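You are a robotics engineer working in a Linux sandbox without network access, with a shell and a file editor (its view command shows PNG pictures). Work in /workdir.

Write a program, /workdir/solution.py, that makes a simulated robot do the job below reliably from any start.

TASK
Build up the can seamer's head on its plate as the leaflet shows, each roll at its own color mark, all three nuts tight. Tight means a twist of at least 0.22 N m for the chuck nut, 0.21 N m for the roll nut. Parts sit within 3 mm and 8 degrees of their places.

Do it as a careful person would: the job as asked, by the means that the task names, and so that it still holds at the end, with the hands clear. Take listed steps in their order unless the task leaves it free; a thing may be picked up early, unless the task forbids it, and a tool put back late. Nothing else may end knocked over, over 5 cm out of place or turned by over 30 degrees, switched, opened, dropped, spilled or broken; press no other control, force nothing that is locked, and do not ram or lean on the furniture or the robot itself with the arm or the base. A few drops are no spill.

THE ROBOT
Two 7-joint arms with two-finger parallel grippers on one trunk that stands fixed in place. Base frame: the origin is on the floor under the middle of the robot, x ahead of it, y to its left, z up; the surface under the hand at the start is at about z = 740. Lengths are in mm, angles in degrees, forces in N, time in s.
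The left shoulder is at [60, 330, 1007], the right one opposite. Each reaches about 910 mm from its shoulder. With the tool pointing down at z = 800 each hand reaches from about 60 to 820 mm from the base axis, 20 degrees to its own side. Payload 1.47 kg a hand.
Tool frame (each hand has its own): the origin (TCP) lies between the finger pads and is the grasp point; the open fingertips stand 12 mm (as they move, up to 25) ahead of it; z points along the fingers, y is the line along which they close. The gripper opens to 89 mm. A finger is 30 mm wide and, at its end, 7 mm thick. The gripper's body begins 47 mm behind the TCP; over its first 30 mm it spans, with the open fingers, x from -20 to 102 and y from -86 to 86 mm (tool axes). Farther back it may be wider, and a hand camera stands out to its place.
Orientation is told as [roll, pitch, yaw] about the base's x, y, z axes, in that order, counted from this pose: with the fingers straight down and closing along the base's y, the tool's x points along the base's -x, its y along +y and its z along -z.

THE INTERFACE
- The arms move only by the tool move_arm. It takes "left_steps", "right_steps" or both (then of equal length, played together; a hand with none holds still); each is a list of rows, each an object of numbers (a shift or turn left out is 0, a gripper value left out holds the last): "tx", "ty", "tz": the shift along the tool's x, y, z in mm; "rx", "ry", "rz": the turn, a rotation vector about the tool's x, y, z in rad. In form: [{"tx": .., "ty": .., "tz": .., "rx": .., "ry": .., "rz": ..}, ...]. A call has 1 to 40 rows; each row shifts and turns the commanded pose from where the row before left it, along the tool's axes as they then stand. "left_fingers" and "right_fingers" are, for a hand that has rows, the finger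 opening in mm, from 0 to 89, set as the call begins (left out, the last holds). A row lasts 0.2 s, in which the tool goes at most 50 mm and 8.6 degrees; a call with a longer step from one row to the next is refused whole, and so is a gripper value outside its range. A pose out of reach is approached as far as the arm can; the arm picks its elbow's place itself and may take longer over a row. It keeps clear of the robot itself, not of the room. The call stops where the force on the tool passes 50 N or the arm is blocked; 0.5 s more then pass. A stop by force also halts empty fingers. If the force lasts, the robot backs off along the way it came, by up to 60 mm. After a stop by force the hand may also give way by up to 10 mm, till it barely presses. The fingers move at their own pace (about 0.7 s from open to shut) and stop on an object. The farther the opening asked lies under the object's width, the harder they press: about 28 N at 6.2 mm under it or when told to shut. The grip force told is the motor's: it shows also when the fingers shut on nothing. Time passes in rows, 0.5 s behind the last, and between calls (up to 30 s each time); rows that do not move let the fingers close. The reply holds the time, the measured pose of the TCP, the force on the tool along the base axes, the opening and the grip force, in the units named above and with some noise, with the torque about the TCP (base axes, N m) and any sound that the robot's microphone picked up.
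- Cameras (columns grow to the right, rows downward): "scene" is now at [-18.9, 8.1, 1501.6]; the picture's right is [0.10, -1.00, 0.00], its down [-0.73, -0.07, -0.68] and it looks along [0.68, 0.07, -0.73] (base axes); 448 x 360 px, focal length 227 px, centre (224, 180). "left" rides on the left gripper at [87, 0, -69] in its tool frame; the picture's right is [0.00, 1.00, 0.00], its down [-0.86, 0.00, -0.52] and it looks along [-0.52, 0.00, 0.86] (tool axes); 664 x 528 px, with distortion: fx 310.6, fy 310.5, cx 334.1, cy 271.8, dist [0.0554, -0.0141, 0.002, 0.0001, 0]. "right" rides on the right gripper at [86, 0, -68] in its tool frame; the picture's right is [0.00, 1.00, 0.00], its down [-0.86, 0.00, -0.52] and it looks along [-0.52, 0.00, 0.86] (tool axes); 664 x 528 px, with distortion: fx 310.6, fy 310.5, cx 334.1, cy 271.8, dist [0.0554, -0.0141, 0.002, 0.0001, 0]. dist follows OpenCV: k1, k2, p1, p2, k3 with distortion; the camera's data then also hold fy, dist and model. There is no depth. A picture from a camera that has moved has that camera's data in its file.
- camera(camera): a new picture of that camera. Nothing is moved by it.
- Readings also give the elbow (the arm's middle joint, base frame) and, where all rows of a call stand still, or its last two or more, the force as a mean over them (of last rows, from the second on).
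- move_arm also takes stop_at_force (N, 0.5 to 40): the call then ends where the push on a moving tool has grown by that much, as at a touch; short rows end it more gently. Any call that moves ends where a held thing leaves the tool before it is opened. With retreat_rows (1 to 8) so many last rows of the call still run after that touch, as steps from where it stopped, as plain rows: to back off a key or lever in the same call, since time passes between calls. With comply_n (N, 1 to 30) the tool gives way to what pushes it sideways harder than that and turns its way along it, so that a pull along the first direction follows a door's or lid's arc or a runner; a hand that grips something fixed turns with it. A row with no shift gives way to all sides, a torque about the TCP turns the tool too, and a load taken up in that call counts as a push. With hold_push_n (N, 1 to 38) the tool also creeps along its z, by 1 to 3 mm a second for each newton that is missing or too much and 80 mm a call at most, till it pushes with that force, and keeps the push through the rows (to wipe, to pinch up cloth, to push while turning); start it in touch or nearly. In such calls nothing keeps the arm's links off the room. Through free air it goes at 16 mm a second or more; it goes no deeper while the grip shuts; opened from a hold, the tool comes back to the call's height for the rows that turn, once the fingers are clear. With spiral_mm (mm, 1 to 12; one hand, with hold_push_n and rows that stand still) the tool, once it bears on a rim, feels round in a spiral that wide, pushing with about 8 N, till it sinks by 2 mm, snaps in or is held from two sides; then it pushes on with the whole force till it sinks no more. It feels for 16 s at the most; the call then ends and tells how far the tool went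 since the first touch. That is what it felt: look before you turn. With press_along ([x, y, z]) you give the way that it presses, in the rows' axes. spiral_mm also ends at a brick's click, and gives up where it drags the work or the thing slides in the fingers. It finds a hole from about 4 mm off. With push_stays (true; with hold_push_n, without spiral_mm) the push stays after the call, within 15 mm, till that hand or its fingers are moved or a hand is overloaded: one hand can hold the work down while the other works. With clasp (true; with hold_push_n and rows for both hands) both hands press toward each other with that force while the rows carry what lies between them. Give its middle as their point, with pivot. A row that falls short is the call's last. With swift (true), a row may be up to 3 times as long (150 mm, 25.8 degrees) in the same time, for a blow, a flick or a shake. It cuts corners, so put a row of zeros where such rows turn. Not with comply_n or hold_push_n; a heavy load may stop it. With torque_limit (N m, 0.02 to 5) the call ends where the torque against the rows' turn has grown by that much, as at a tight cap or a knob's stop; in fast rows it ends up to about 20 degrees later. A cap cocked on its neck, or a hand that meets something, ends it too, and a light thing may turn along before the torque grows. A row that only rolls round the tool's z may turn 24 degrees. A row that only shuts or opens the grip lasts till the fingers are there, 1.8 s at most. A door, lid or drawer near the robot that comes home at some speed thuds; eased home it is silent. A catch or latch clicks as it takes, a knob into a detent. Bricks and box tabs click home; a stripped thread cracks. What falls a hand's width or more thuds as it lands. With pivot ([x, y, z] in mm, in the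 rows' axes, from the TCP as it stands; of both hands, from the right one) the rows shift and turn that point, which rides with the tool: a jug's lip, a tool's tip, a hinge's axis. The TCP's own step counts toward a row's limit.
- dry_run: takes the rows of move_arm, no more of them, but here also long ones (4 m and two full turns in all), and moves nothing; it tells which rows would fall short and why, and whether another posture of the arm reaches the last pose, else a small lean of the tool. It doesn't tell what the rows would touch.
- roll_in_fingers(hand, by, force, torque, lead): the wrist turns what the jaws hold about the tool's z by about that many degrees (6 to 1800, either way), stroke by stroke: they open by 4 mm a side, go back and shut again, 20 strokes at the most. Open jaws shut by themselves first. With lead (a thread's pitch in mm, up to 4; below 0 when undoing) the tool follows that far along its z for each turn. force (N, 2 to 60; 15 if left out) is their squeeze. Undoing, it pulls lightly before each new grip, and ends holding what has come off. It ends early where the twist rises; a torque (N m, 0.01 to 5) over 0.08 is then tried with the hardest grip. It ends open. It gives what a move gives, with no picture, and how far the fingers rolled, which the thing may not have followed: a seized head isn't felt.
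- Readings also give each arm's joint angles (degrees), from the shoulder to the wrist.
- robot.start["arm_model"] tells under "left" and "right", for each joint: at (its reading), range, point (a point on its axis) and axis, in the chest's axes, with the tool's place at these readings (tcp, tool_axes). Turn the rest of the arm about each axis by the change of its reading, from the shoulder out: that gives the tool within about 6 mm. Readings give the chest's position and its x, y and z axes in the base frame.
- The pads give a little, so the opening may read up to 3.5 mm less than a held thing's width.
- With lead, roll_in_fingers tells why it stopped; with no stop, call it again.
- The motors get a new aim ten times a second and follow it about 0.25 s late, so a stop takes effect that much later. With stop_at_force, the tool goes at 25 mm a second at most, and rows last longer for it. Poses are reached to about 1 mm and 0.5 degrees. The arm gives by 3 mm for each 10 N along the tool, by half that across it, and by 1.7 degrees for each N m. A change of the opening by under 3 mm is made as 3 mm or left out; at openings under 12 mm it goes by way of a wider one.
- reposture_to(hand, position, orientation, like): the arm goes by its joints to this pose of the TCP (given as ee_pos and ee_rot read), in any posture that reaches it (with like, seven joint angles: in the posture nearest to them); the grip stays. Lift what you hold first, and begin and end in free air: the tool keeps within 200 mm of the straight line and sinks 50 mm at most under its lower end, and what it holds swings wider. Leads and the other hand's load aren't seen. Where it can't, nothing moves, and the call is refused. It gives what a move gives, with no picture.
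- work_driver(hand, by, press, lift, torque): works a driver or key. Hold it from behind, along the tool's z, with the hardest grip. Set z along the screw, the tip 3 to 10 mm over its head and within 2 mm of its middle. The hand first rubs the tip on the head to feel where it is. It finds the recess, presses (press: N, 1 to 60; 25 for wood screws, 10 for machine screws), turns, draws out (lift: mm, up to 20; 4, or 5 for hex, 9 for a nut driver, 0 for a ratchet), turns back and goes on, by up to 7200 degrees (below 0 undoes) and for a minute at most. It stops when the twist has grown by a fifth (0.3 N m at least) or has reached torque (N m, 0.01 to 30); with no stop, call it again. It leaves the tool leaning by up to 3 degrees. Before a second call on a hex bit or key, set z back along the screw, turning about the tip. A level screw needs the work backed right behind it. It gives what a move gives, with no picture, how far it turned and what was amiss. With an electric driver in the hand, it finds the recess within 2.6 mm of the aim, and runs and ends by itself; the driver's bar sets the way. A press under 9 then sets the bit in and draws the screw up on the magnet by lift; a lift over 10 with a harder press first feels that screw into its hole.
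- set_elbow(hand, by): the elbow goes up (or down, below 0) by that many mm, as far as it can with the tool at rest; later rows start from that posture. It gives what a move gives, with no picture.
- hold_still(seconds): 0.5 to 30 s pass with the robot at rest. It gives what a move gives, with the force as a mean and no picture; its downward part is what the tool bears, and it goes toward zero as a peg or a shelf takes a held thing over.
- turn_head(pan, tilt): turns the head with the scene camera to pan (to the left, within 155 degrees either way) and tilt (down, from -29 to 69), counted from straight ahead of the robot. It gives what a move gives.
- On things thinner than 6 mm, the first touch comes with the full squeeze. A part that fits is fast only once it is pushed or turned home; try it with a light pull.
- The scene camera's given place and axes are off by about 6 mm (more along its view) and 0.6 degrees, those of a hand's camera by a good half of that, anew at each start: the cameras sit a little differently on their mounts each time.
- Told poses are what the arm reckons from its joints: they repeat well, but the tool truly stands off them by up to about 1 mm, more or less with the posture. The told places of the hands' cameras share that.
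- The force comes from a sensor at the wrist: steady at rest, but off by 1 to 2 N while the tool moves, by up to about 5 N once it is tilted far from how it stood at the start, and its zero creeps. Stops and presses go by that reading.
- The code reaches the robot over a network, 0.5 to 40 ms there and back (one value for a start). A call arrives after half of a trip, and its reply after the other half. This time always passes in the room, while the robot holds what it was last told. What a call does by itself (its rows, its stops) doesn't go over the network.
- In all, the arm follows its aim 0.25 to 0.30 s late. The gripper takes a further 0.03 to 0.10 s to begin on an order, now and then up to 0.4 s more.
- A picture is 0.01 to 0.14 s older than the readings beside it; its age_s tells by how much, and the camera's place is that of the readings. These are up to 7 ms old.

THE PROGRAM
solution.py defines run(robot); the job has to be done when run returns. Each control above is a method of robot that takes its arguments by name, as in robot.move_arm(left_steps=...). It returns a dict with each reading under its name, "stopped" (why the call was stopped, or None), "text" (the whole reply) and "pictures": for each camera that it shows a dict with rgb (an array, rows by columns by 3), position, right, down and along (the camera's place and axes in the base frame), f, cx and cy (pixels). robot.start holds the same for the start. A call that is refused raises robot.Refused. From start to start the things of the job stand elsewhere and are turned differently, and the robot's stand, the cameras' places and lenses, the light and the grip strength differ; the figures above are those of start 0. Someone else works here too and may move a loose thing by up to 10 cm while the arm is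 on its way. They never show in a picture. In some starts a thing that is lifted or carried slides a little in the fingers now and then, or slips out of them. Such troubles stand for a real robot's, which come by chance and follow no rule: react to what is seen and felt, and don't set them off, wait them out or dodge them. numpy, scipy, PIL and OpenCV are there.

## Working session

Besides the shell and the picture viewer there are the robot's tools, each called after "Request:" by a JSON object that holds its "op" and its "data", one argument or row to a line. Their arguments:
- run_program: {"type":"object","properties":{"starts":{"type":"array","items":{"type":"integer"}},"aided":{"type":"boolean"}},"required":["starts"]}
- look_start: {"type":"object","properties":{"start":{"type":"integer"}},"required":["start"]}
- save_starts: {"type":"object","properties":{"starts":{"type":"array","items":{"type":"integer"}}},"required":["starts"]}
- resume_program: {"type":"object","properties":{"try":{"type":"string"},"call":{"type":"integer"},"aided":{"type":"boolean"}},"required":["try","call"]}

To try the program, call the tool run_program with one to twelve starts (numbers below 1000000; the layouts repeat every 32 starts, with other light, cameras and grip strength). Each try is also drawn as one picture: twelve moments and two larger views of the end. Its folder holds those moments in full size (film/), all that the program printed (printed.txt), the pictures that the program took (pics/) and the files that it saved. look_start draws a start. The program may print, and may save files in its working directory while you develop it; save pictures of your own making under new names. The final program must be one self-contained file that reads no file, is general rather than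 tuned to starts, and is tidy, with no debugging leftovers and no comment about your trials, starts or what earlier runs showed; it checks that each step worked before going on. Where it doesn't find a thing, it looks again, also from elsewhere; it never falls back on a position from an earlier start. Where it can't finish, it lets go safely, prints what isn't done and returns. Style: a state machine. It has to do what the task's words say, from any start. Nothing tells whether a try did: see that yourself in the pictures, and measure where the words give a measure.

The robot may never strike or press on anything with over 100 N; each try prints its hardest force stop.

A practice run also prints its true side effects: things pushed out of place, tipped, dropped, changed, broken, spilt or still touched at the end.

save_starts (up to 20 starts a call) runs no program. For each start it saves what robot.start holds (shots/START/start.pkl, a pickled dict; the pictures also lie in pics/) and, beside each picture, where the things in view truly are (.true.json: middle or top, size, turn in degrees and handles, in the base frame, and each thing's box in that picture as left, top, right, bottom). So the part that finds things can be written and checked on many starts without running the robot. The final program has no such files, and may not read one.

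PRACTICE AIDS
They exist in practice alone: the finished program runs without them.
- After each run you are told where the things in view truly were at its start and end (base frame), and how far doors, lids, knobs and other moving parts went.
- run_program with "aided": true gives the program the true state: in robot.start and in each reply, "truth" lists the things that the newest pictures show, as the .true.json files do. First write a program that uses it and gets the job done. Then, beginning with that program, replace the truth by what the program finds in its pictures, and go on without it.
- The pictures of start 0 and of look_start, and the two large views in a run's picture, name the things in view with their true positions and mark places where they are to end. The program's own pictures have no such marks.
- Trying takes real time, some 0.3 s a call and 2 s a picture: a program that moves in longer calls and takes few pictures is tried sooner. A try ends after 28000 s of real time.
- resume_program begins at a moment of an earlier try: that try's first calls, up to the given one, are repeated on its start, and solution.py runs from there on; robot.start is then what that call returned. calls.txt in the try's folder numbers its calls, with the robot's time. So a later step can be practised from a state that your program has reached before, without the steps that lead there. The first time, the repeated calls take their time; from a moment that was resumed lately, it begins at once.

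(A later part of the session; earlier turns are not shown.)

```bash
cd /workdir; cat src/c_motion.py src/d_plan.py
```

```text
# -------------------------------------------------------------------- motion

FINGERS_DOWN = np.diag([-1.0, 1.0, -1.0])
WIDE_OPEN = 89
TRAVEL_LEVEL = PLATE_TOP + 72   # above everything that can stand on the plate
LOOK_LEVEL = TABLE + 72         # above everything that can stand on the table
WRIST_RANGE = 148.0             # either way from the camera facing away from the shoulder


class Dropped(Exception):
    """The part is no longer between the fingers."""


class Hindered(Exception):
    """A move did not end where it should."""


def tool_pose(position, yaw, pitch=0.0, roll=0.0):
    return pose_at(position, Rotation.from_euler("xyz", [roll, pitch, yaw], degrees=True).as_matrix() @ FINGERS_DOWN)


def angles_of(pose):
    """Yaw, pitch and roll of a tool pose."""
    return Rotation.from_matrix(pose[:3, :3] @ FINGERS_DOWN).as_euler("xyz", degrees=True)[::-1].copy()


def grip_on(shape, yaw, tilt):
    """The tool's pose in a part's frame; a tilted hand takes it nearer to the pads' lower corner."""
    axes, lean = tool_pose([0, 0, 0], yaw, tilt)[:3, :3], np.sin(np.radians(tilt))
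    aside = np.clip(25 * lean, -8, 8)
    tips = shape.tips + (15 - abs(aside)) * abs(lean)
    return pose_at(tips * UP + axes @ [aside, 0, -tip_reach(shape.girth)], axes)


class Arm:
    """One arm with its gripper and camera."""

    def __init__(self, robot, side):
        self.robot, self.side = robot, side
        self.sign = 1 if side == "left" else -1
        self.shoulder = np.array([60.0, 330.0 * self.sign, 1007.0])
        self.reading = robot.start
        self.height_error = 0.0    # of the told poses
        self.mount = np.zeros(6)
        self.plate = None          # the plate's pose as this arm finds it
        self.held = None           # the part in the fingers, posed in the tool frame
        self.aim = self.pose
        self.camera = inverse(self.pose) @ camera_pose(robot.start["pictures"][side])

    def read(self, name):
        return np.array(self.reading[f"{self.side}_{name}"], float)

    @property
    def pose(self):
        return tool_pose(self.read("ee_pos") - self.height_error * UP, *self.read("ee_rot")[::-1])

    @property
    def hand(self):
        return Thing(hand_shape(round(float(self.read("gripper_width")))), self.pose)

    @property
    def load(self):
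        return Thing(self.held.shape, self.pose @ self.held.pose)

    def look(self):
        picture = self.robot.camera(camera=self.side)["pictures"][self.side]
        return View(picture, self.pose @ self.camera, self.mount, [(self.hand, 1.0)])

    def heading(self, position):
        return bearing(position[:2] - self.shoulder[:2])

    def wrist(self, pose):
        """How far a pose turns the wrist from the middle of its range."""
        return wrapped(angles_of(pose)[0] - self.heading(pose[:3, 3]) - 180)

    def facing(self, position, wrist, pitch=0.0):
        return tool_pose(position, self.heading(position) + 180 + wrist, pitch)

    def slack(self, pose):
        """How much farther the arm could stretch at a pose."""
        back = self.shoulder - carry(pose, [0, 0, -247])
        along = back @ pose[:3, 2]
        return 648.9 - np.hypot(along, np.sqrt(back @ back - along ** 2) - 76)

    def within_reach(self, pose, margin):
        """The pose, drawn toward the shoulder as far as needed."""
        inward = unit((self.shoulder - pose[:3, 3]) * [1, 1, 0])
        return shifted(pose, inward * 1.1 * max(0.0, margin - self.slack(pose)))

    def at_level(self, pose, level):
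        """The pose, raised or lowered till the lowest point of the hand and its load is at a level."""
        lowest = carry(pose, hand_skin(20))[:, 2].min()
        if self.held:
            lowest = min(lowest, carry(pose, self.held.skin)[:, 2].min())
        return shifted(pose, (level - lowest) * UP)

    def note(self, reply, trust=1.0):
        """Takes in a reply; trust is how far the commanded pose is drawn to the measured one."""
        self.reading = reply
        error = inverse(self.aim) @ self.pose
        if reply["stopped"]:
            trust = 1.0
        spin = Rotation.from_matrix(error[:3, :3]).as_rotvec()
        self.aim = self.aim @ pose_at(trust * error[:3, 3], Rotation.from_rotvec(trust * spin).as_matrix())
        if self.held and self.is_empty():
            raise Dropped(f"the {self.held.shape.name} slipped out")

    def is_empty(self):
        return self.read("gripper_width") < self.held.shape.girth / 2 - 1

    def move(self, poses, trust=0.0, fingers=None, **options):
        """Runs through poses, one a row; returns why it stopped early, if it did."""
        if fingers is not None:
            options[f"{self.side}_fingers"] = float(fingers)
        for start in range(0, len(poses), 40):
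            rows, aim = [], self.aim
            for pose in poses[start:start + 40]:
                step, aim = inverse(aim) @ pose, pose
                values = np.r_[step[:3, 3], Rotation.from_matrix(step[:3, :3]).as_rotvec()].round(6)
                rows.append(dict(zip(("tx", "ty", "tz", "rx", "ry", "rz"), values.tolist())))
            reply = self.robot.move_arm(**{f"{self.side}_steps": rows}, **options)
            self.aim = aim
            self.note(reply, trust if start + 40 >= len(poses) else 0.0)
            if reply["stopped"]:
                return reply["stopped"]
        return None

    def set_fingers(self, opening):
        self.move([self.aim], fingers=min(opening, WIDE_OPEN))

    def line(self, start, end, start_wrist, pace):
        """Eased poses along a straight line, with the wrist turning the way that stays in its range."""
        first, last = angles_of(start), angles_of(end)
        first[0] = self.heading(start[:3, 3]) + 180 + start_wrist
        last[0] = self.heading(end[:3, 3]) + 180 + self.wrist(end)
        shift, swing = end[:3, 3] - start[:3, 3], last - first
        count = int(max(np.linalg.norm(shift) / pace, np.linalg.norm(swing) / 7.8)) + 3
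        steps = np.minimum(np.minimum(np.arange(1, count + 1), np.arange(count, 0, -1)), 3)
        shares = np.cumsum(steps) / steps.sum()
        margin = min(self.slack(start), self.slack(end), 15)
        return [self.within_reach(tool_pose(start[:3, 3] + share * shift, *(first + share * swing)), margin)
                for share in shares] + [end]

    def glide(self, *waypoints, pace=36.0, fingers=None):
        """Moves through free air."""
        joint = self.sign * self.read("joint angles")[6]
        poses, start, wrist = [], self.aim, joint + wrapped(self.wrist(self.aim) - joint)
        for end in waypoints:
            poses += self.line(start, end, wrist, pace)
            start, wrist = end, self.wrist(end)
        stopped = self.move(poses + [start], 0.4, fingers)
        if stopped or np.linalg.norm(self.pose[:3, 3] - start[:3, 3]) > 4 or abs(self.wrist(self.pose) - wrist) > 4:
            self.aim = self.pose
            raise Hindered(stopped or "the arm fell short")

    def rise(self):
        """Straight up to the travel level, if below it."""
        above = self.at_level(self.aim, TRAVEL_LEVEL)
        if above[2, 3] > self.aim[2, 3] + 3:
            self.glide(above, pace=20)

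    def travel(self, target, fingers=None):
        """Up, over everything and down to a pose."""
        self.rise()
        above = self.at_level(target, TRAVEL_LEVEL)
        self.glide(*([above, target] if above[2, 3] > target[2, 3] + 3 else [target]), fingers=fingers)

    def feel_to(self, target, force, pace):
        """Moves slowly in a straight line; returns whether it was stopped by a touch."""
        shift = target[:3, 3] - self.aim[:3, 3]
        count = int(np.linalg.norm(shift) / pace) + 1
        poses = [shifted(target, -shift * left / count) for left in range(count - 1, -1, -1)]
        return bool(self.move(poses, stop_at_force=force))

    def press_down(self, poses, force, **options):
        """Keeps a downward push through the poses."""
        self.move(poses, 1.0, hold_push_n=force, press_along=(-UP @ self.aim[:3, :3]).tolist(), **options)

    def let_go(self, opening):
        self.held = None
        self.set_fingers(opening)

    def set_posture(self):
        """Brings the elbow up and the upper arm to lean forward, far from the ends of the shoulder's joints."""
        _, lean, twist = self.read("joint angles")[:3]
        if lean < 0 or abs(twist) > 45:
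            like = [-self.sign * self.heading(self.pose[:3, 3]), 15, 0, 95, 0, 70, self.sign * self.wrist(self.pose)]
            self.note(self.robot.reposture_to(hand=self.side, position=self.read("ee_pos").tolist(),
                                              orientation=self.read("ee_rot").tolist(), like=[float(a) for a in like]))


# ------------------------------------------------------------------ planning

YAWS = range(0, 360, 10)
APPROACH_PLAY = (14, 7)   # how much wider than a part the fingers come down: roomy, narrow
RELEASE_PLAY = 7


@dataclass(eq=False)
class Step:
    """One part of the leaflet's sequence, with heights counted from the plate's top."""
    shape: Shape
    y: float
    seat: float
    post: float
    pitch: float = 0.0   # of a nut's thread

    def pose(self, plate):
        return plate @ pose_at([0, self.y, self.seat])


def leaflet_steps(gold):
    """The leaflet's sequence; gold is the side of the plate, +1 for the left, that bears the gold mark."""
    steps = [Step(SPACER, 0, 0, 55), Step(CHUCK, 0, 19, 55), Step(CHUCK_NUT, 0, 36, 55, 1.5)]
    for shapes, seat, post, pitch in (((ARM, ARM), 0, 24, 0), ((BUSHING, BUSHING), 14, 60, 0),
                                      ((GOLD_ROLL, BLUE_ROLL), 18.5, 60, 0), ((COLLAR, COLLAR), 37, 60, 0),
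                                      ((ROLL_NUT, ROLL_NUT), 45, 60, 1.25)):
        steps += [Step(shape, side * STUD_Y, seat, post, pitch) for shape, side in zip(shapes, (gold, -gold))]
    return steps


@dataclass(eq=False)
class Grip:
    """A way to take a part: by which arm, how, and whether it can go straight onto the plate so."""
    cost: float
    arm: Arm = None
    part: Thing = None
    tool: np.ndarray = None   # in the part's frame
    play: float = 0.0
    direct: bool = False


def clearance(points, obstacles):
    """Least distance from the points to any of the obstacles, each less its margin."""
    least = 20.0
    for obstacle, margin in obstacles:
        near = points[np.linalg.norm(points - obstacle.pose[:3, 3], axis=1) < obstacle.shape.extent + 20]
        if len(near):
            least = min(least, obstacle.distance(near).min() - margin)
    return least


def pose_cost(arm, tool, opening, obstacles):
    """How awkward it is to come straight down to a tool pose; infinite if it can't be done."""
    slack = min(arm.slack(tool), arm.slack(shifted(tool, (TRAVEL_LEVEL + 40 - tool[2, 3]) * UP)))
    wrist = abs(arm.wrist(tool))
    across = arm.sign * (arm.plate[1, 3] - tool[1, 3])
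    if slack < 2 or wrist > WRIST_RANGE or across > 200:
        return np.inf
    points = carry(tool, hand_skin(round(min(opening, WIDE_OPEN))))
    room = 3 * clearance(points, obstacles)
    if room < 3 or points[:, 2].min() < TABLE + 1:
        return np.inf
    room = min(room, *(clearance(points + height * UP, obstacles) for height in (6, 22, 45)))
    if room < 1:
        return np.inf
    cramped = 400 - np.linalg.norm(tool[:2, 3] - arm.shoulder[:2])
    return (0.5 * max(0, 22 - slack) + 0.1 * max(0, wrist - 110) + 0.1 * max(0, cramped)
            + 2 * max(0, 9 - room) + 0.005 * wrist)


def yaw_costs(arm, shape, pose, tilt, play, obstacles):
    return np.array([pose_cost(arm, pose @ grip_on(shape, yaw, tilt), shape.girth + play, obstacles) for yaw in YAWS])


def alike_turns(shape):
    """The turns about its axis that leave a part fitting its place."""
    return range(0, 360, int(shape.period) or YAWS.step)


def plan_grip(arms, part, around, step=None, mounted=None):
    """The best grip on a loose part; with a step, preferably one that also suits its place on the plate."""
    shape, best = part.shape, Grip(np.inf)
    # An arm is steadiest when the fingers close along its length.
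    style = 3 * np.abs(np.cos(np.radians(YAWS))) if shape is ARM else np.zeros(len(YAWS))
    for tilt, play, arm in product(sorted(range(-35, 36, 5), key=abs), APPROACH_PLAY, arms):
        basic = 0.8 * abs(tilt) + (APPROACH_PLAY[0] - play)
        if basic >= best.cost:
            continue
        taking = basic + style + yaw_costs(arm, shape, part.pose, tilt, play, around)
        options = [(taking + 30, False)]
        if step and abs(tilt) <= 10 and np.isfinite(taking).any():
            placing = yaw_costs(arm, shape, step.pose(arm.plate), tilt, RELEASE_PLAY, mounted)
            placing = np.min([np.roll(placing, spin // YAWS.step) for spin in alike_turns(shape)], 0)
            options.append((taking + placing, True))
        for costs, direct in options:
            if costs.min() < best.cost:
                best = Grip(costs.min(), arm, part, grip_on(shape, YAWS[costs.argmin()], tilt), play, direct)
    return best


def plan_placing(arm, pose, turns, obstacles):
    """Cost and best pose, among the turns of a pose, for the part that an arm holds."""
    def cost(candidate):
        tool = candidate @ inverse(arm.held.pose)
        return (pose_cost(arm, tool, arm.held.shape.girth + RELEASE_PLAY, obstacles)
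                + 0.02 * abs(arm.wrist(tool) - arm.wrist(arm.aim)))

    candidates = [pose @ pose_at([0, 0, 0], turn(spin)) for spin in turns]
    return min(((cost(candidate), candidate) for candidate in candidates), key=lambda pair: pair[0])


def plan_handover(arm, taker, obstacles):
    """A roomy pose on the table for the part that an arm holds, in easy reach of the taker; or None."""
    spots = np.array([[x, arm.plate[1, 3] + y, TABLE] for x in range(360, 700, 20) for y in range(-300, 301, 20)], float)
    room = np.min([obstacle.distance(spots + 4 * UP) for obstacle, _ in obstacles], 0) - arm.held.shape.solids[0].half[0]
    costs = np.maximum(0, 75 - room) + 0.03 * np.linalg.norm(spots - arm.pose[:3, 3], axis=1)
    for user in (arm, taker):
        costs += np.maximum(0, np.abs(np.linalg.norm(spots[:, :2] - user.shoulder[:2], axis=1) - 530) - 110)
        costs += np.maximum(0, user.sign * (user.plate[1, 3] - spots[:, 1]) - 150)
    for index in np.argsort(costs)[:30]:
        cost, pose = plan_placing(arm, pose_at(spots[index]), YAWS, obstacles)
        if room[index] > 12 and np.isfinite(cost):
            return pose
    return None
```

```bash
cd /workdir; cat src/e_job.py src/z_debug.py; cat dev/lib.py dev/show.sh
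```

```text
# ------------------------------------------------------------- state machine

TIGHTEN_TO = 0.30      # N m
TIGHT_ENOUGH = 0.24    # N m, a little over what both kinds of nut need
SEATED = 1.8           # how far above its seat a part may seem to be
PATIENCE = 45          # states that one step may pass through


class State(Enum):
    SURVEY = auto()
    CHOOSE = auto()
    SEARCH = auto()
    APPROACH = auto()
    PICK = auto()
    SET_DOWN = auto()
    FIT = auto()
    CHECK = auto()
    TIGHTEN = auto()
    RECOVER = auto()
    FINISH = auto()
    END = auto()


class Job:
    """Each state is the method of that name; it does its work, checks it and returns the next state."""

    def __init__(self, robot):
        self.robot = robot
        self.arms = [Arm(robot, "left"), Arm(robot, "right")]
        self.arm = None            # the one at work; the other is parked
        self.leaflet = None
        self.todo, self.done = leaflet_steps(1), []
        self.loose = []            # parts believed to lie about
        self.grip = None
        self.on_post = None        # the present step's part, once it has been let go there
        self.last_place = None     # where the part that is wanted was last known to be
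        self.twist = 0.0           # that the present nut was last felt to bear
        self.effort = 0

    def run(self):
        state = State.SURVEY
        while state is not State.END:
            self.effort += 1
            if self.effort > PATIENCE:
                state = State.FINISH
            try:
                state = getattr(self, state.name.lower())()
            except (Dropped, Hindered, self.robot.Refused) as trouble:
                print(f"{state.name}: {trouble}")
                state = State.END if state is State.FINISH else State.RECOVER
        for step in self.todo:
            print(f"Not done: the {step.shape.name}" + (", screwed on tight" if step.pitch else ""))
        if not self.todo:
            print("The head is built up and its three nuts are tight.")

    # -- what is known of the table

    def fixtures(self, plate=None):
        plate = self.arm.plate if plate is None else plate
        things = [Thing(PLATE, plate), Thing(PEDESTAL, plate), self.leaflet]
        return things + [Thing(step.shape, step.pose(plate)) for step in self.done]

    def obstacles(self, but=None):
        return ([(thing, 6.0 if thing is self.leaflet else 0.0) for thing in self.fixtures()]
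                + [(part, 2.5) for part in self.loose if part is not but])

    def take_in(self, view):
        """Brings the list of loose parts up to date with a picture; returns the parts in it."""
        wanted = list(dict.fromkeys(step.shape for step in self.todo))
        fixtures = self.fixtures() + [other.hand for other in self.arms if other is not self.arm]
        fixtures += [self.arm.load] if self.arm.held else []
        seen = find_parts(view, wanted, fixtures)
        for part in self.loose:
            if all(gap(part.pose, other.pose) > 20 for other in seen) and np.linalg.norm(part.pose[:3, 3] - view.eye) < 260:
                twin = Thing(part.shape, part.pose)
                twin.score = fit_edges([view], twin, [2, 2, 0, 0, 0, 3 if part.shape.period else 0], (6, 4, 3, 2, 2), others=fixtures)
                if twin.score > 0.5 and view.inside(view.project(twin.skin)).all():
                    seen.append(twin)

        def outdated(part):
            if part.shape not in wanted or any(gap(part.pose, other.pose) < 20 for other in seen):
                return True
            points = part.skin
            in_sight = view.inside(view.project(points), 12) & (np.linalg.norm(points - view.eye, axis=1) < 400)
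            blockers = view.blockers + [(thing, 4.0) for thing in fixtures + seen]
            return (in_sight & free_sight(view, points - view.eye, blockers)).all()

        self.loose = seen + [part for part in self.loose if not outdated(part)]
        return seen

    def use(self, arm):
        if self.arm not in (None, arm):
            self.park(self.arm)
        self.arm = arm

    def park(self, arm):
        y = arm.shoulder[1] if arm.plate is None else arm.plate[1, 3] + 420 * arm.sign
        arm.travel(arm.facing(np.array([590, y, 1000]), np.clip(arm.wrist(arm.aim), -130, 130)), WIDE_OPEN)
        arm.set_posture()

    def look_from(self, x, y, z, wrist, pitch=0.0):
        arm = self.arm
        arm.travel(arm.within_reach(arm.facing(np.array([x, y, z]), wrist, pitch), 25), WIDE_OPEN)
        return arm.look()

    # -- survey

    def survey(self):
        """Finds the plate, its marks, the leaflet and the parts, and sets both hand cameras true."""
        self.arm = None
        for arm in self.arms:
            self.park(arm)
        picture = self.robot.camera(camera="scene")["pictures"]["scene"]
        plate = find_plate(View(picture, camera_pose(picture)), (620, 0), 330)
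        votes, sights = 0, []
        for arm in self.arms:
            self.use(arm)
            plate, views = self.face_plate(plate)
            if plate is None:
                return State.FINISH
            self.calibrate(plate, views)
            votes += sum(gold_side(view, plate) for view in views)
            leaflet = find_leaflet(views[0], plate)
            if leaflet and (self.leaflet is None or leaflet.score > self.leaflet.score):
                self.leaflet = leaflet
            sights += views
        if not votes or self.leaflet is None:
            self.effort += PATIENCE // 3
            return State.SURVEY
        self.todo = leaflet_steps(np.sign(votes))
        for view in sights:
            self.take_in(view)
        return State.CHOOSE

    def face_plate(self, guess):
        """Looks at the plate's front; without a guess, or if that is wrong, along the whole table."""
        spots = [guess.pose[:2, 3]] if guess else []
        for x, y in spots + [(640, 0), (640, 200 * self.arm.sign), (500, 0)]:
            view = self.look_from(x - 125, y + 30 * self.arm.sign, 1010, -145 * self.arm.sign, -20)
            plate = find_plate(view, (x, y), 220)
            if plate and fit_edges([view], plate, [10, 10, 0, 0, 0, 3], (10, 6, 4, 3, 2)) > 0.15:
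                return plate, [view]
        return None, []

    def calibrate(self, plate, views):
        """Sees the plate from all round to fix its pose and the camera's mount, and feels its height."""
        arm, mount_slack = self.arm, [6, 6, 6, 0.6, 0.6, 0.6]
        x, y = plate.pose[:2, 3] - 30 * unit(plate.pose[:2, 3] - arm.shoulder[:2])
        for wrist, pitch in ((-140, -6), (-55, 0), (35, 6), (125, 0)):
            views.append(self.look_from(x, y, 945, wrist * arm.sign, pitch))
            fit_edges(views, plate, [6, 6, 0, 0, 0, 1], (14, 10, 6, 4), mount_slack=mount_slack)
        spot = carry(plate.pose, [0, STUD_Y * arm.sign, 15 + tip_reach(0)])
        arm.travel(arm.facing(spot, 100 * arm.sign), 0)
        if not arm.feel_to(shifted(arm.aim, -23 * UP), 4, 0.8):
            raise Hindered("the plate is not where it seemed")
        error = carry(arm.pose, [0, 0, tip_reach(0)])[2] - PLATE_TOP
        if abs(error) > 8:
            raise Hindered("something is in the way on the plate")
        arm.height_error += error
        arm.aim = shifted(arm.aim, -error * UP)
        for view in views:
            view.lower(error)
        for x, aside, pitch in ((630, 300, -10), (490, 260, 0)):
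            views.append(self.look_from(x, plate.pose[1, 3] + aside * arm.sign, 1000, 130 * arm.sign, pitch))
        if fit_edges(views, plate, [3, 3, 0, 0, 0, 1], (8, 6, 4, 3, 2, 2, 1.5), mount_slack=mount_slack) < 0.4:
            raise Hindered("the plate's pictures don't agree")
        arm.mount, arm.plate = views[0].mount, plate.pose

    # -- fetching a part

    def choose(self):
        """Picks the part and the grip for the next step."""
        if not self.todo:
            return State.FINISH
        step = self.todo[0]
        parts = [part for part in self.loose if part.shape is step.shape]
        if not parts:
            return State.SEARCH
        fixed = self.obstacles()[:len(self.fixtures())]
        grips = [plan_grip(self.arms, part, self.obstacles(part), step, fixed) for part in parts]
        self.grip = min(grips, key=lambda grip: grip.cost)
        if self.grip.arm is None:
            # It is hemmed in: make room by moving its nearest neighbour.
            others = [part for part in self.loose if part not in parts and gap(part.pose, parts[0].pose) < 130]
            for part in sorted(others, key=lambda part: gap(part.pose, parts[0].pose)):
                self.grip = plan_grip(self.arms, part, self.obstacles(part))
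                if self.grip.arm:
                    return State.APPROACH
            self.last_place = parts[0].pose[:3, 3]
            self.loose = [part for part in self.loose if part not in parts]
            return State.SEARCH
        return State.APPROACH

    def search(self):
        """Looks over the table from many places, beginning where the part was last known to be."""
        middle = self.arm.plate[:3, 3]
        start = middle if self.last_place is None else self.last_place
        spots = [start] + sorted((middle + [x, y, 0] for x in (-190, 30) for y in (-340, -120, 120, 340)),
                                 key=lambda spot: np.linalg.norm(spot - start))
        self.effort += 5
        for x, y, _ in spots:
            self.use(self.arms[0] if y > middle[1] / 2 else self.arms[1])
            y = np.clip(y, middle[1] - 380, middle[1] + 380)
            for wrist in sorted((-120, 0, 120), key=lambda wrist: abs(wrist - self.arm.wrist(self.arm.aim))):
                seen = self.take_in(self.look_from(np.clip(x, 440, 760), y, 960, wrist))
                if any(part.shape is self.todo[0].shape for part in seen):
                    return State.CHOOSE
        return State.SEARCH

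    def approach(self):
        """Goes over the part and makes sure that it, and the room round it, are still there."""
        grip = self.grip
        self.use(grip.arm)
        arm, tool = self.arm, grip.part.pose @ grip.tool
        above = arm.at_level(tool, LOOK_LEVEL)
        if clearance(carry(above, hand_skin(WIDE_OPEN)), self.obstacles(grip.part)) < 10:
            above = arm.within_reach(arm.at_level(tool, TRAVEL_LEVEL), 2)
        arm.travel(above, WIDE_OPEN)
        self.last_place = grip.part.pose[:3, 3]
        seen = [part for part in self.take_in(arm.look())
                if part.shape is grip.part.shape and gap(part.pose, grip.part.pose) < 8]
        if not seen:
            self.loose = [part for part in self.loose if part is not grip.part]
            return State.CHOOSE
        grip.part, tool = seen[0], shifted(tool, seen[0].pose[:3, 3] - grip.part.pose[:3, 3])
        turned = wrapped(bearing(seen[0].pose[:, 0]) - bearing((tool @ inverse(grip.tool))[:, 0]), seen[0].shape.period or 1)
        grip.tool = inverse(grip.part.pose) @ tool
        blocked = np.isinf(pose_cost(arm, tool, grip.part.shape.girth + grip.play, self.obstacles(grip.part)))
        return State.CHOOSE if blocked or abs(turned) > 15 else State.PICK

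    def pick(self):
        """Comes down round the part, shuts the fingers, checks the width and lifts."""
        arm, part = self.arm, self.grip.part
        tool, opening = part.pose @ self.grip.tool, part.shape.girth + self.grip.play
        arm.glide(shifted(tool, (arm.aim[2, 3] - tool[2, 3]) * UP), fingers=opening)
        if arm.feel_to(tool, 8, 4):
            if arm.pose[2, 3] > tool[2, 3] + 2.5:
                raise Hindered("the fingers met something on the way down")
            arm.move([shifted(arm.aim, 2 * UP)])
        arm.set_fingers(0)
        if not -4 < arm.read("gripper_width") - part.shape.girth < 2.5:
            arm.set_fingers(opening)
            raise Hindered(f"the fingers missed the {part.shape.name}")
        self.loose = [other for other in self.loose if other is not part]
        arm.held = Thing(part.shape, inverse(arm.pose) @ part.pose)
        arm.held.pose[1, 3] = 0
        arm.rise()
        return State.FIT if self.grip.direct else State.SET_DOWN

    def look_at_load(self):
        """Measures how the part sits in the fingers; returns the picture, or None if that can't be told."""
        arm = self.arm
        view, load = arm.look(), arm.load
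        if fit_held(view, load, arm.pose[:3, :3], self.fixtures()) < 0.35:
            return None
        arm.held = Thing(load.shape, inverse(arm.pose) @ load.pose)
        return view

    def set_down(self):
        """Stands the part on a free spot, from where it can be taken afresh."""
        arm = self.arm
        place = self.todo[0].pose(arm.plate)[:3, 3]
        taker = max(self.arms, key=lambda other: other.slack(other.facing(place, 0)))
        for _ in range(4):
            spot = plan_handover(arm, taker, self.obstacles())
            if spot is None:
                break
            arm.travel(arm.at_level(spot @ inverse(arm.held.pose), TRAVEL_LEVEL))
            view = self.look_at_load()
            if view:
                self.take_in(view)
            cost, _ = plan_placing(arm, spot, [0], self.obstacles())
            if np.isfinite(cost) and clearance(Thing(arm.held.shape, spot).skin, self.obstacles()) > 8:
                break
        shape = arm.held.shape
        if spot is None:
            arm.travel(arm.at_level(arm.facing(np.array([450, arm.plate[1, 3], 900]), arm.wrist(arm.aim)), TRAVEL_LEVEL))
        tool = arm.at_level(arm.aim, TABLE) if spot is None else spot @ inverse(arm.held.pose)
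        arm.glide(shifted(tool, 60 * UP), pace=15)
        arm.feel_to(shifted(tool, 6 * UP), 6, 4) or arm.feel_to(shifted(tool, -6 * UP), 4, 1.2)
        self.loose.insert(0, Thing(shape, pose_at([*arm.load.pose[:2, 3], TABLE], turn(bearing(arm.load.pose[:, 0])))))
        arm.let_go(shape.girth + APPROACH_PLAY[0])
        arm.rise()
        return State.CHOOSE

    # -- mounting it

    def fit(self):
        """Lines the part up over its post by eye, then lowers it by feel."""
        arm, step = self.arm, self.todo[0]
        plate = Thing(PLATE, arm.plate)
        turns, seat = alike_turns(step.shape), step.pose(arm.plate)
        for _ in range(4):
            cost, seat = plan_placing(arm, seat, turns, self.obstacles())
            if np.isinf(cost):
                return State.SET_DOWN
            above = arm.at_level(seat @ inverse(arm.held.pose), TRAVEL_LEVEL)
            arm.travel(above)
            view = self.look_at_load()
            if view is None:
                return State.SET_DOWN
            before = plate.pose
            fit_edges([view], plate, [1, 1, 0, 0, 0, 0.2], (4, 3, 2, 2), others=self.fixtures()[2:] + [arm.load])
            seat = plate.pose @ inverse(before) @ seat
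            tool = seat @ inverse(arm.held.pose)
            if (gap(tool, above) < 3 and angle_between(tool[:3, 2], above[:3, 2]) < 3
                    and np.isfinite(plan_placing(arm, seat, [0], self.obstacles())[0])):
                break
        else:
            return State.SET_DOWN
        rim = step.post - step.seat
        arm.glide(shifted(tool, (arm.aim[2, 3] - tool[2, 3]) * UP), shifted(tool, (rim + 5) * UP), pace=10)
        if not self.lower(tool, rim - 4 if step.pitch else SEATED):
            arm.rise()
            self.effort += 2
            return State.FIT if self.effort % 3 else State.SET_DOWN
        self.on_post = arm.load
        arm.let_go(step.shape.girth + RELEASE_PLAY)
        return State.CHECK

    def lower(self, tool, near_enough):
        """Lowers the held part toward a tool pose, feeling round where it catches; returns whether it got there."""
        arm = self.arm

        def descend():
            arm.feel_to(shifted(arm.aim, (tool[2, 3] - 1.5 - arm.aim[2, 3]) * UP), 8, 2)
            return arm.pose[2, 3] - tool[2, 3] < near_enough

        for _ in range(3):
            if descend():
                return True
            arm.press_down([arm.aim] * 3, 12, spiral_mm=3)
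            if arm.held.shape.period and arm.pose[2, 3] - tool[2, 3] > near_enough:
                twists = [pose_at([0, 0, 0], turn(angle)) for angle in (2, 4, 6, 4, 2, 0, -2, -4, -6, -4, -2, 0)]
                arm.press_down([arm.load.pose @ twist @ inverse(arm.held.pose) for twist in twists], 10, comply_n=3)
        return descend()

    def see_post(self):
        """The present step's part as it sits on its post, or None."""
        arm, step = self.arm, self.todo[0]
        arm.rise()
        arm.set_fingers(WIDE_OPEN)
        for attempt in range(3):
            if attempt:
                wrist = arm.wrist(arm.aim)
                view = self.look_from(*step.pose(arm.plate)[:2, 3], 900, wrist + (100 if wrist < 40 else -190))
            else:
                view = arm.look()
            plate = Thing(PLATE, arm.plate)
            fit_edges([view], plate, [1, 1, 0, 0, 0, 0.2], (4, 3, 2, 2), others=self.fixtures()[2:] + [Thing(step.shape, step.pose(arm.plate))])
            part = fit_on_post(view, step.shape, step.pose(plate.pose), step.post - step.seat, self.fixtures())
            if part.score > 0.45:
                return part
        return None

    def check(self):
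        """Sees whether the part that was let go is on its seat, or for a nut on its thread."""
        step, part = self.todo[0], self.see_post()
        if part is None:
            self.last_place, self.on_post = step.pose(self.arm.plate)[:3, 3], None
            return State.SEARCH
        self.on_post = part
        height = part.pose[2, 3] - PLATE_TOP
        if height < step.seat + 3 and (self.twist > TIGHT_ENOUGH or not step.pitch):
            return self.step_done()
        if step.pitch and height < step.post - 2:
            return State.TIGHTEN
        fixed = self.obstacles()
        self.grip, self.on_post = plan_grip([self.arm], part, fixed, step, fixed), None
        if self.grip.arm is None:
            return State.FINISH
        self.arm.travel(self.arm.at_level(part.pose @ self.grip.tool, TRAVEL_LEVEL))
        return State.PICK

    def step_done(self):
        self.done.append(self.todo.pop(0))
        self.on_post, self.last_place, self.twist, self.effort = None, None, 0.0, 0
        return State.CHOOSE

    def tighten(self):
        """Runs the nut down its thread; it is done once it is on its seat and holds against the twist."""
        step, nut = self.todo[0], self.on_post
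        self.use(max(self.arms, key=lambda arm: min(40, arm.slack(arm.facing(nut.pose[:3, 3], 0))) + (arm is self.arm)))
        arm = self.arm
        place = pose_at([*step.pose(arm.plate)[:2, 3], nut.pose[2, 3]])
        grips = [place @ grip_on(step.shape, arm.heading(place[:3, 3]) + 180, lean) for lean in range(5)]
        tool = next((grip for grip in grips if arm.slack(grip) > 5), grips[-1])
        arm.travel(arm.within_reach(arm.at_level(tool, TRAVEL_LEVEL), 2), step.shape.girth + 12)
        if arm.feel_to(tool, 8, 3):
            raise Hindered("the fingers met something on the way to the nut")
        arm.note(self.robot.roll_in_fingers(hand=arm.side, by=1800, force=15, torque=TIGHTEN_TO, lead=step.pitch))
        self.twist = self.try_twist(step.shape) if arm.reading["stopped"] else 0.0
        return State.CHECK

    def try_twist(self, shape):
        """Turns the nut slowly in the hardest grip and returns the twist that it bears, in N m."""
        arm = self.arm
        arm.move([arm.aim] * 3)
        idle = arm.read("wrist_torque") @ arm.pose[:3, 2]
        arm.set_fingers(0)
        arm.move([arm.aim @ pose_at([0, 0, 0], turn(angle)) for angle in np.arange(1, 21)], 1.0, torque_limit=TIGHTEN_TO)
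        twist = arm.read("wrist_torque") @ arm.pose[:3, 2] - idle
        arm.set_fingers(shape.girth + 12)
        return twist

    # -- after trouble, and the end

    def recover(self):
        """Gets clear after a drop or a stopped move and takes the work up again."""
        arm = self.arm
        if arm is None or self.leaflet is None or any(other.plate is None for other in self.arms):
            self.effort += PATIENCE // 4
            return State.SURVEY
        if arm.held and arm.is_empty():
            self.last_place, arm.held = arm.pose[:3, 3], None
        arm.rise()
        if arm.held:
            return State.SET_DOWN
        arm.set_fingers(WIDE_OPEN)
        if self.on_post:
            return State.CHECK
        self.take_in(arm.look())
        return State.CHOOSE

    def finish(self):
        """Puts down what is still held and takes the hands clear."""
        if self.arm and self.arm.held:
            self.set_down()
        if self.arm:
            self.park(self.arm)
        return State.END


def run(robot):
    Job(robot).run()


# ---- practice only
import pickle as _pk, time as _tm, traceback as _tb, sys as _sys
_L=open('debug.txt','w'); _T={'truth':None,'clock':0,'n':0,'job':None,'pic':0}; _REC=[]
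np.set_printoptions(precision=2,suppress=True,linewidth=250)
def _log(*a): print(*a,file=_L,flush=True)
class _Spy:
    def __init__(s,r): s.r=r; s.start=r.start; s.Refused=r.Refused
    def __getattr__(s,name):
        def call(**k):
            out=getattr(s.r,name)(**k); _T['n']+=1; _T['clock']=out.get('clock',_T['clock'])
            if out.get('truth'): _T['truth']=out['truth']
            _REC.append((name,k,{a:b for a,b in out.items() if a!='pictures'}))
            if name=='camera':
                _T['pic']=_T['n']; t=[(x['name'],x['centre'],x['tilt']) for x in out.get('truth') or [] if x.get('tilt',0)>3 and x['name']!='leaflet']
                if t: _log('  TILTED',t)
                return out
            h=k.get('hand') or ('left' if 'left_steps' in k else 'right'); fr=_sys._getframe(1); who=[]
            while fr and len(who)<3: who.append(fr.f_code.co_name); fr=fr.f_back
            _log('    #%d t%.0f'%(_T['n'],_T['clock']),'<'.join(w for w in who if w not in('move','w')),h[0],{a:(len(b) if 'steps' in a else b) for a,b in k.items() if a not in('hand','press_along')},out[h+'_ee_pos'],out[h+'_ee_rot'],'w',out[h+'_gripper_width'],'F',out[h+'_wrist_force'],'T',out[h+'_wrist_torque'],'J',np.round(out[h+'_joint angles']).astype(int).tolist(),(out['stopped'] or '').replace('; the commanded pose now lies on the row\'s line, as far along as the tool got','').replace('the force on the tool changed by as much as was asked','TOUCH'),{a:b for a,b in out.items() if not a.startswith(('left_','right_','chest','head')) and 'allow a turn' not in a and 'stopped in' not in a and a not in('text','pictures','stopped','clock','truth')} or '')
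            return out
        return call
def _wrap(name):
    f=getattr(Job,name)
    def w(self):
        _log('%s %s #%d t%.0f'%(name.upper(),self.todo[0].shape.name if self.todo else '',_T['n'],_T['clock']))
        try: return f(self)
        except Exception as e: _log('  !!',type(e).__name__,e); raise
        finally:
            if name=='choose' and self.grip and self.grip.arm and self.todo: g=self.grip; _log('  grip',g.arm.side,g.part.shape.name,g.part.pose[:3,3],'cost %.0f'%g.cost,angles_of(g.part.pose@g.tool),g.direct)
            if name=='survey': [_log('  cal',a.side,'herr %.2f'%a.height_error,a.mount,a.plate is not None and (a.plate[:2,3],round(bearing(a.plate[:,0]),2))) for a in self.arms]; _log('  loose',len(self.loose),[(p.shape.name,p.pose[:2,3].round().tolist()) for p in self.loose])
    setattr(Job,name,w)
for _s in State:
    if _s is not State.END: _wrap(_s.name.lower())
_FITS=[]
def _keep(kind,view,things,others): _FITS.append((kind,_T['pic'],view.told,view.mount,[(b.shape.name,b.pose,m,2*abs(b.shape.solids[3].centre[1])-7) for b,m in view.blockers],[(t.shape.name,t.pose) for t in things],[(t.shape.name,t.pose) for t in others]))
_fh=fit_held
def fit_held(view,part,axes,others):
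    p0=part.pose; s=_fh(view,part,axes,others); d=(part.pose[:3,3]-p0[:3,3])@axes; r=np.degrees(Rotation.from_matrix(part.pose[:3,:3]@p0[:3,:3].T).as_rotvec())@axes
    _log('  held #%d sup %.2f'%(_T['pic'],s),d,r); _keep('held',view,[part,Thing(part.shape,p0)],others); return s
_fp=fit_on_post
def fit_on_post(view,shape,seat,travel,others):
    p=_fp(view,shape,seat,travel,others); _log('  post #%d sup %.2f'%(_T['pic'],p.score),p.pose[:3,3]-seat[:3,3]); _keep('post',view,[p,Thing(shape,seat)],others); return p
_fe=fit_edges
def fit_edges(views,thing,*a,**k):
    p0=thing.pose; s=_fe(views,thing,*a,**k)
    if thing.shape is PLATE and 'others' in k: _log('  plate sup %.2f'%s,(thing.pose-p0)[:2,3]); _keep('plate',views[0],[thing],k['others'])
    return s
_fd=find_parts
def find_parts(view,shapes,fixtures):
    ps=_fd(view,shapes,fixtures); _log('  seen #%d'%_T['pic'],[(p.shape.name,*p.pose[:3,3].round().astype(int).tolist(),round(float(p.score),2)) for p in ps]); _keep('parts',view,ps,fixtures); return ps
_tt=Job.try_twist
def _tw(self,shape): t=_tt(self,shape); _log('  twist %.3f'%t); return t
Job.try_twist=_tw
def run(robot):
    j=Job(_Spy(robot))
    try: j.run()
    except Exception: _log(_tb.format_exc()); print(_tb.format_exc()[-700:])
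    _pk.dump((_REC,_FITS),open('rec.pkl','wb')); print('calls',_T['n'],'t',_T['clock'])
import glob,json,os,sys,time,types
_src=''.join(open(f).read() for f in sorted(glob.glob('/workdir/src/[a-y]_*.py')))
open('/workdir/dev/main.py','w').write(_src)
from main import *
import main
R0=np.diag([-1.,1,-1])
def pic(f):
    f=f.replace('.png',''); d=json.load(open(f+'.json')); d['rgb']=cv2.imread(f+'.png')[:,:,::-1].copy(); return d
def tour(st):
    D=f'/workdir/runs/007_start{st}/'; L=[json.loads(l) for l in open(D+'log.jsonl')]
    fs=[f for f in sorted(glob.glob(D+'pics/*.png')) if '/000_' not in f]; out={'left':[],'right':[]}
    for f,l in zip(fs,L):
        T=pose_at(l['pos'],Rotation.from_euler('xyz',l['rot'],degrees=True).as_matrix()@R0)
        d=pic(f); v=View(d,camera_pose(d),blockers=[(Thing(hand_shape(89),T),2.5)]); v.tool=T; v.truth=l['truth']; v.f=f; out[l['h']].append(v)
    d=pic(D+'pics/000_scene'); out['scene']=View(d,camera_pose(d)); return out
TOURS=[1,2,4,6,7,8,10,11,12,13]
def draw(v,things,half=None,n=400,others=(),C=None):
    th=things[0]; C=carry(th.pose,[0,0,th.shape.height/3]) if C is None else C; c=v.project(C)
    h=(half or th.shape.solids[0].half[:2].max()*1.35+12)*310/np.linalg.norm(v.eye-C); s=n/(2*h)
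    M=np.array([[-s,0,n/2+s*c[0]],[0,-s,n/2+s*c[1]]]); im=cv2.warpAffine(v.image,M,(n,n),flags=cv2.INTER_CUBIC)
    im=(255*(np.clip(im,0,255)/255)**.75).astype(np.uint8)
    for th in things:
        P,_=th.edges(v.eye,max(1.5,4*np.linalg.norm(v.eye-C)/310),v.blockers+[(o,0) for o in list(others)+things if o is not th])
        for a in v.project(carry(th.pose,P)): cv2.circle(im,tuple((M@[*a,1]*16).astype(int).tolist()),14,(0,255,255),-1,cv2.LINE_AA,4)
    return im
def sheet(ims,cols,f='/workdir/pics/a.png'):
    ims=list(ims)
    while len(ims)%cols: ims.append(ims[0]*0)
    cv2.imwrite(f,np.vstack([np.hstack(ims[i:i+cols]) for i in range(0,len(ims),cols)])[:,:,::-1])
np.set_printoptions(precision=2,suppress=True,linewidth=200)
NAME={'chuck spacer':SPACER,'seaming chuck':CHUCK,'chuck nut':CHUCK_NUT,'roll arm':ARM,'bronze bushing':BUSHING,'gold seaming roll':GOLD_ROLL,'blue seaming roll':BLUE_ROLL,'thrust collar':COLLAR,'roll nut':ROLL_NUT}
import pickle
def truths(ts):
    out=[]
    for t in ts:
        if t['name'] in NAME:
            s=NAME[t['name']]; p=pose_at([*t['centre'][:2],t['foot_top_z'][0]],turn(t['yaw']+90))
            if not any(gap(p,o.pose)<3 and o.shape is s for o in out): out.append(Thing(s,p))
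    return out
def caltour(st):
    t=tour(st); cal=pickle.load(open('/workdir/dev/cal2.pkl','rb'))
    if st==6: t['right']=t['right'][1:]
    for h in('left','right'):
        for v in t[h]: v.told=v.tool@cal[st,h][2]; v.remount(cal[st,h][0])
    ts=[x for h in('left','right') for v in t[h] for x in (v.truth or [])]
    lf=[x for x in ts if x['name']=='leaflet'][0]; R=turn(lf['yaw']+90)
    t['leaflet']=Thing(LEAFLET,pose_at([*(np.array(lf['centre'])-R[:,0]*96.5)[:2],740],R@turn(LEAFLET_LEAN,[0,1,0])))
    t['parts']=truths(ts); t['plate']=Thing(PLATE,cal[st,'left'][1]); return t
SH={s.name:s for s in (*PARTS,PLATE,PEDESTAL,LEAFLET)}
def load(run):
    D='/workdir/runs/'+run+'/'; R,F=pickle.load(open(D+'rec.pkl','rb'))
    fs=[f for f in sorted(glob.glob(D+'pics/*.png'),key=lambda f:int(f.split('/')[-1].split('_')[0])) if '/000_' not in f]
    ns=[i+1 for i,r in enumerate(R) if r[0]=='camera']; files=dict(zip(ns,fs)); out=[]
    for kind,n,told,mount,bl,things,others in F:
        out.append(types.SimpleNamespace(kind=kind,n=n,f=files[n],told=told,mount=mount,run=run,reply=R[n-1][2],side=R[n-1][1]['camera'],
            blockers=[(Thing(hand_shape(round(w)),p),m) for _,p,m,w in bl],things=[Thing(SH[s],p) for s,p in things],
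            others=[Thing(SH[s] if s in SH else hand_shape(89),p) for s,p in others]))
    return R,out
def view(e): return View(pic(e.f),e.told,e.mount,e.blockers)
#!/bin/sh
# compact log
sed 's/ J \[[^]]*\]//; s/_steps//; s/_fingers/_f/; s/stop_at_force/saf/' $1/debug.txt | cut -c1-${2:-220}
```

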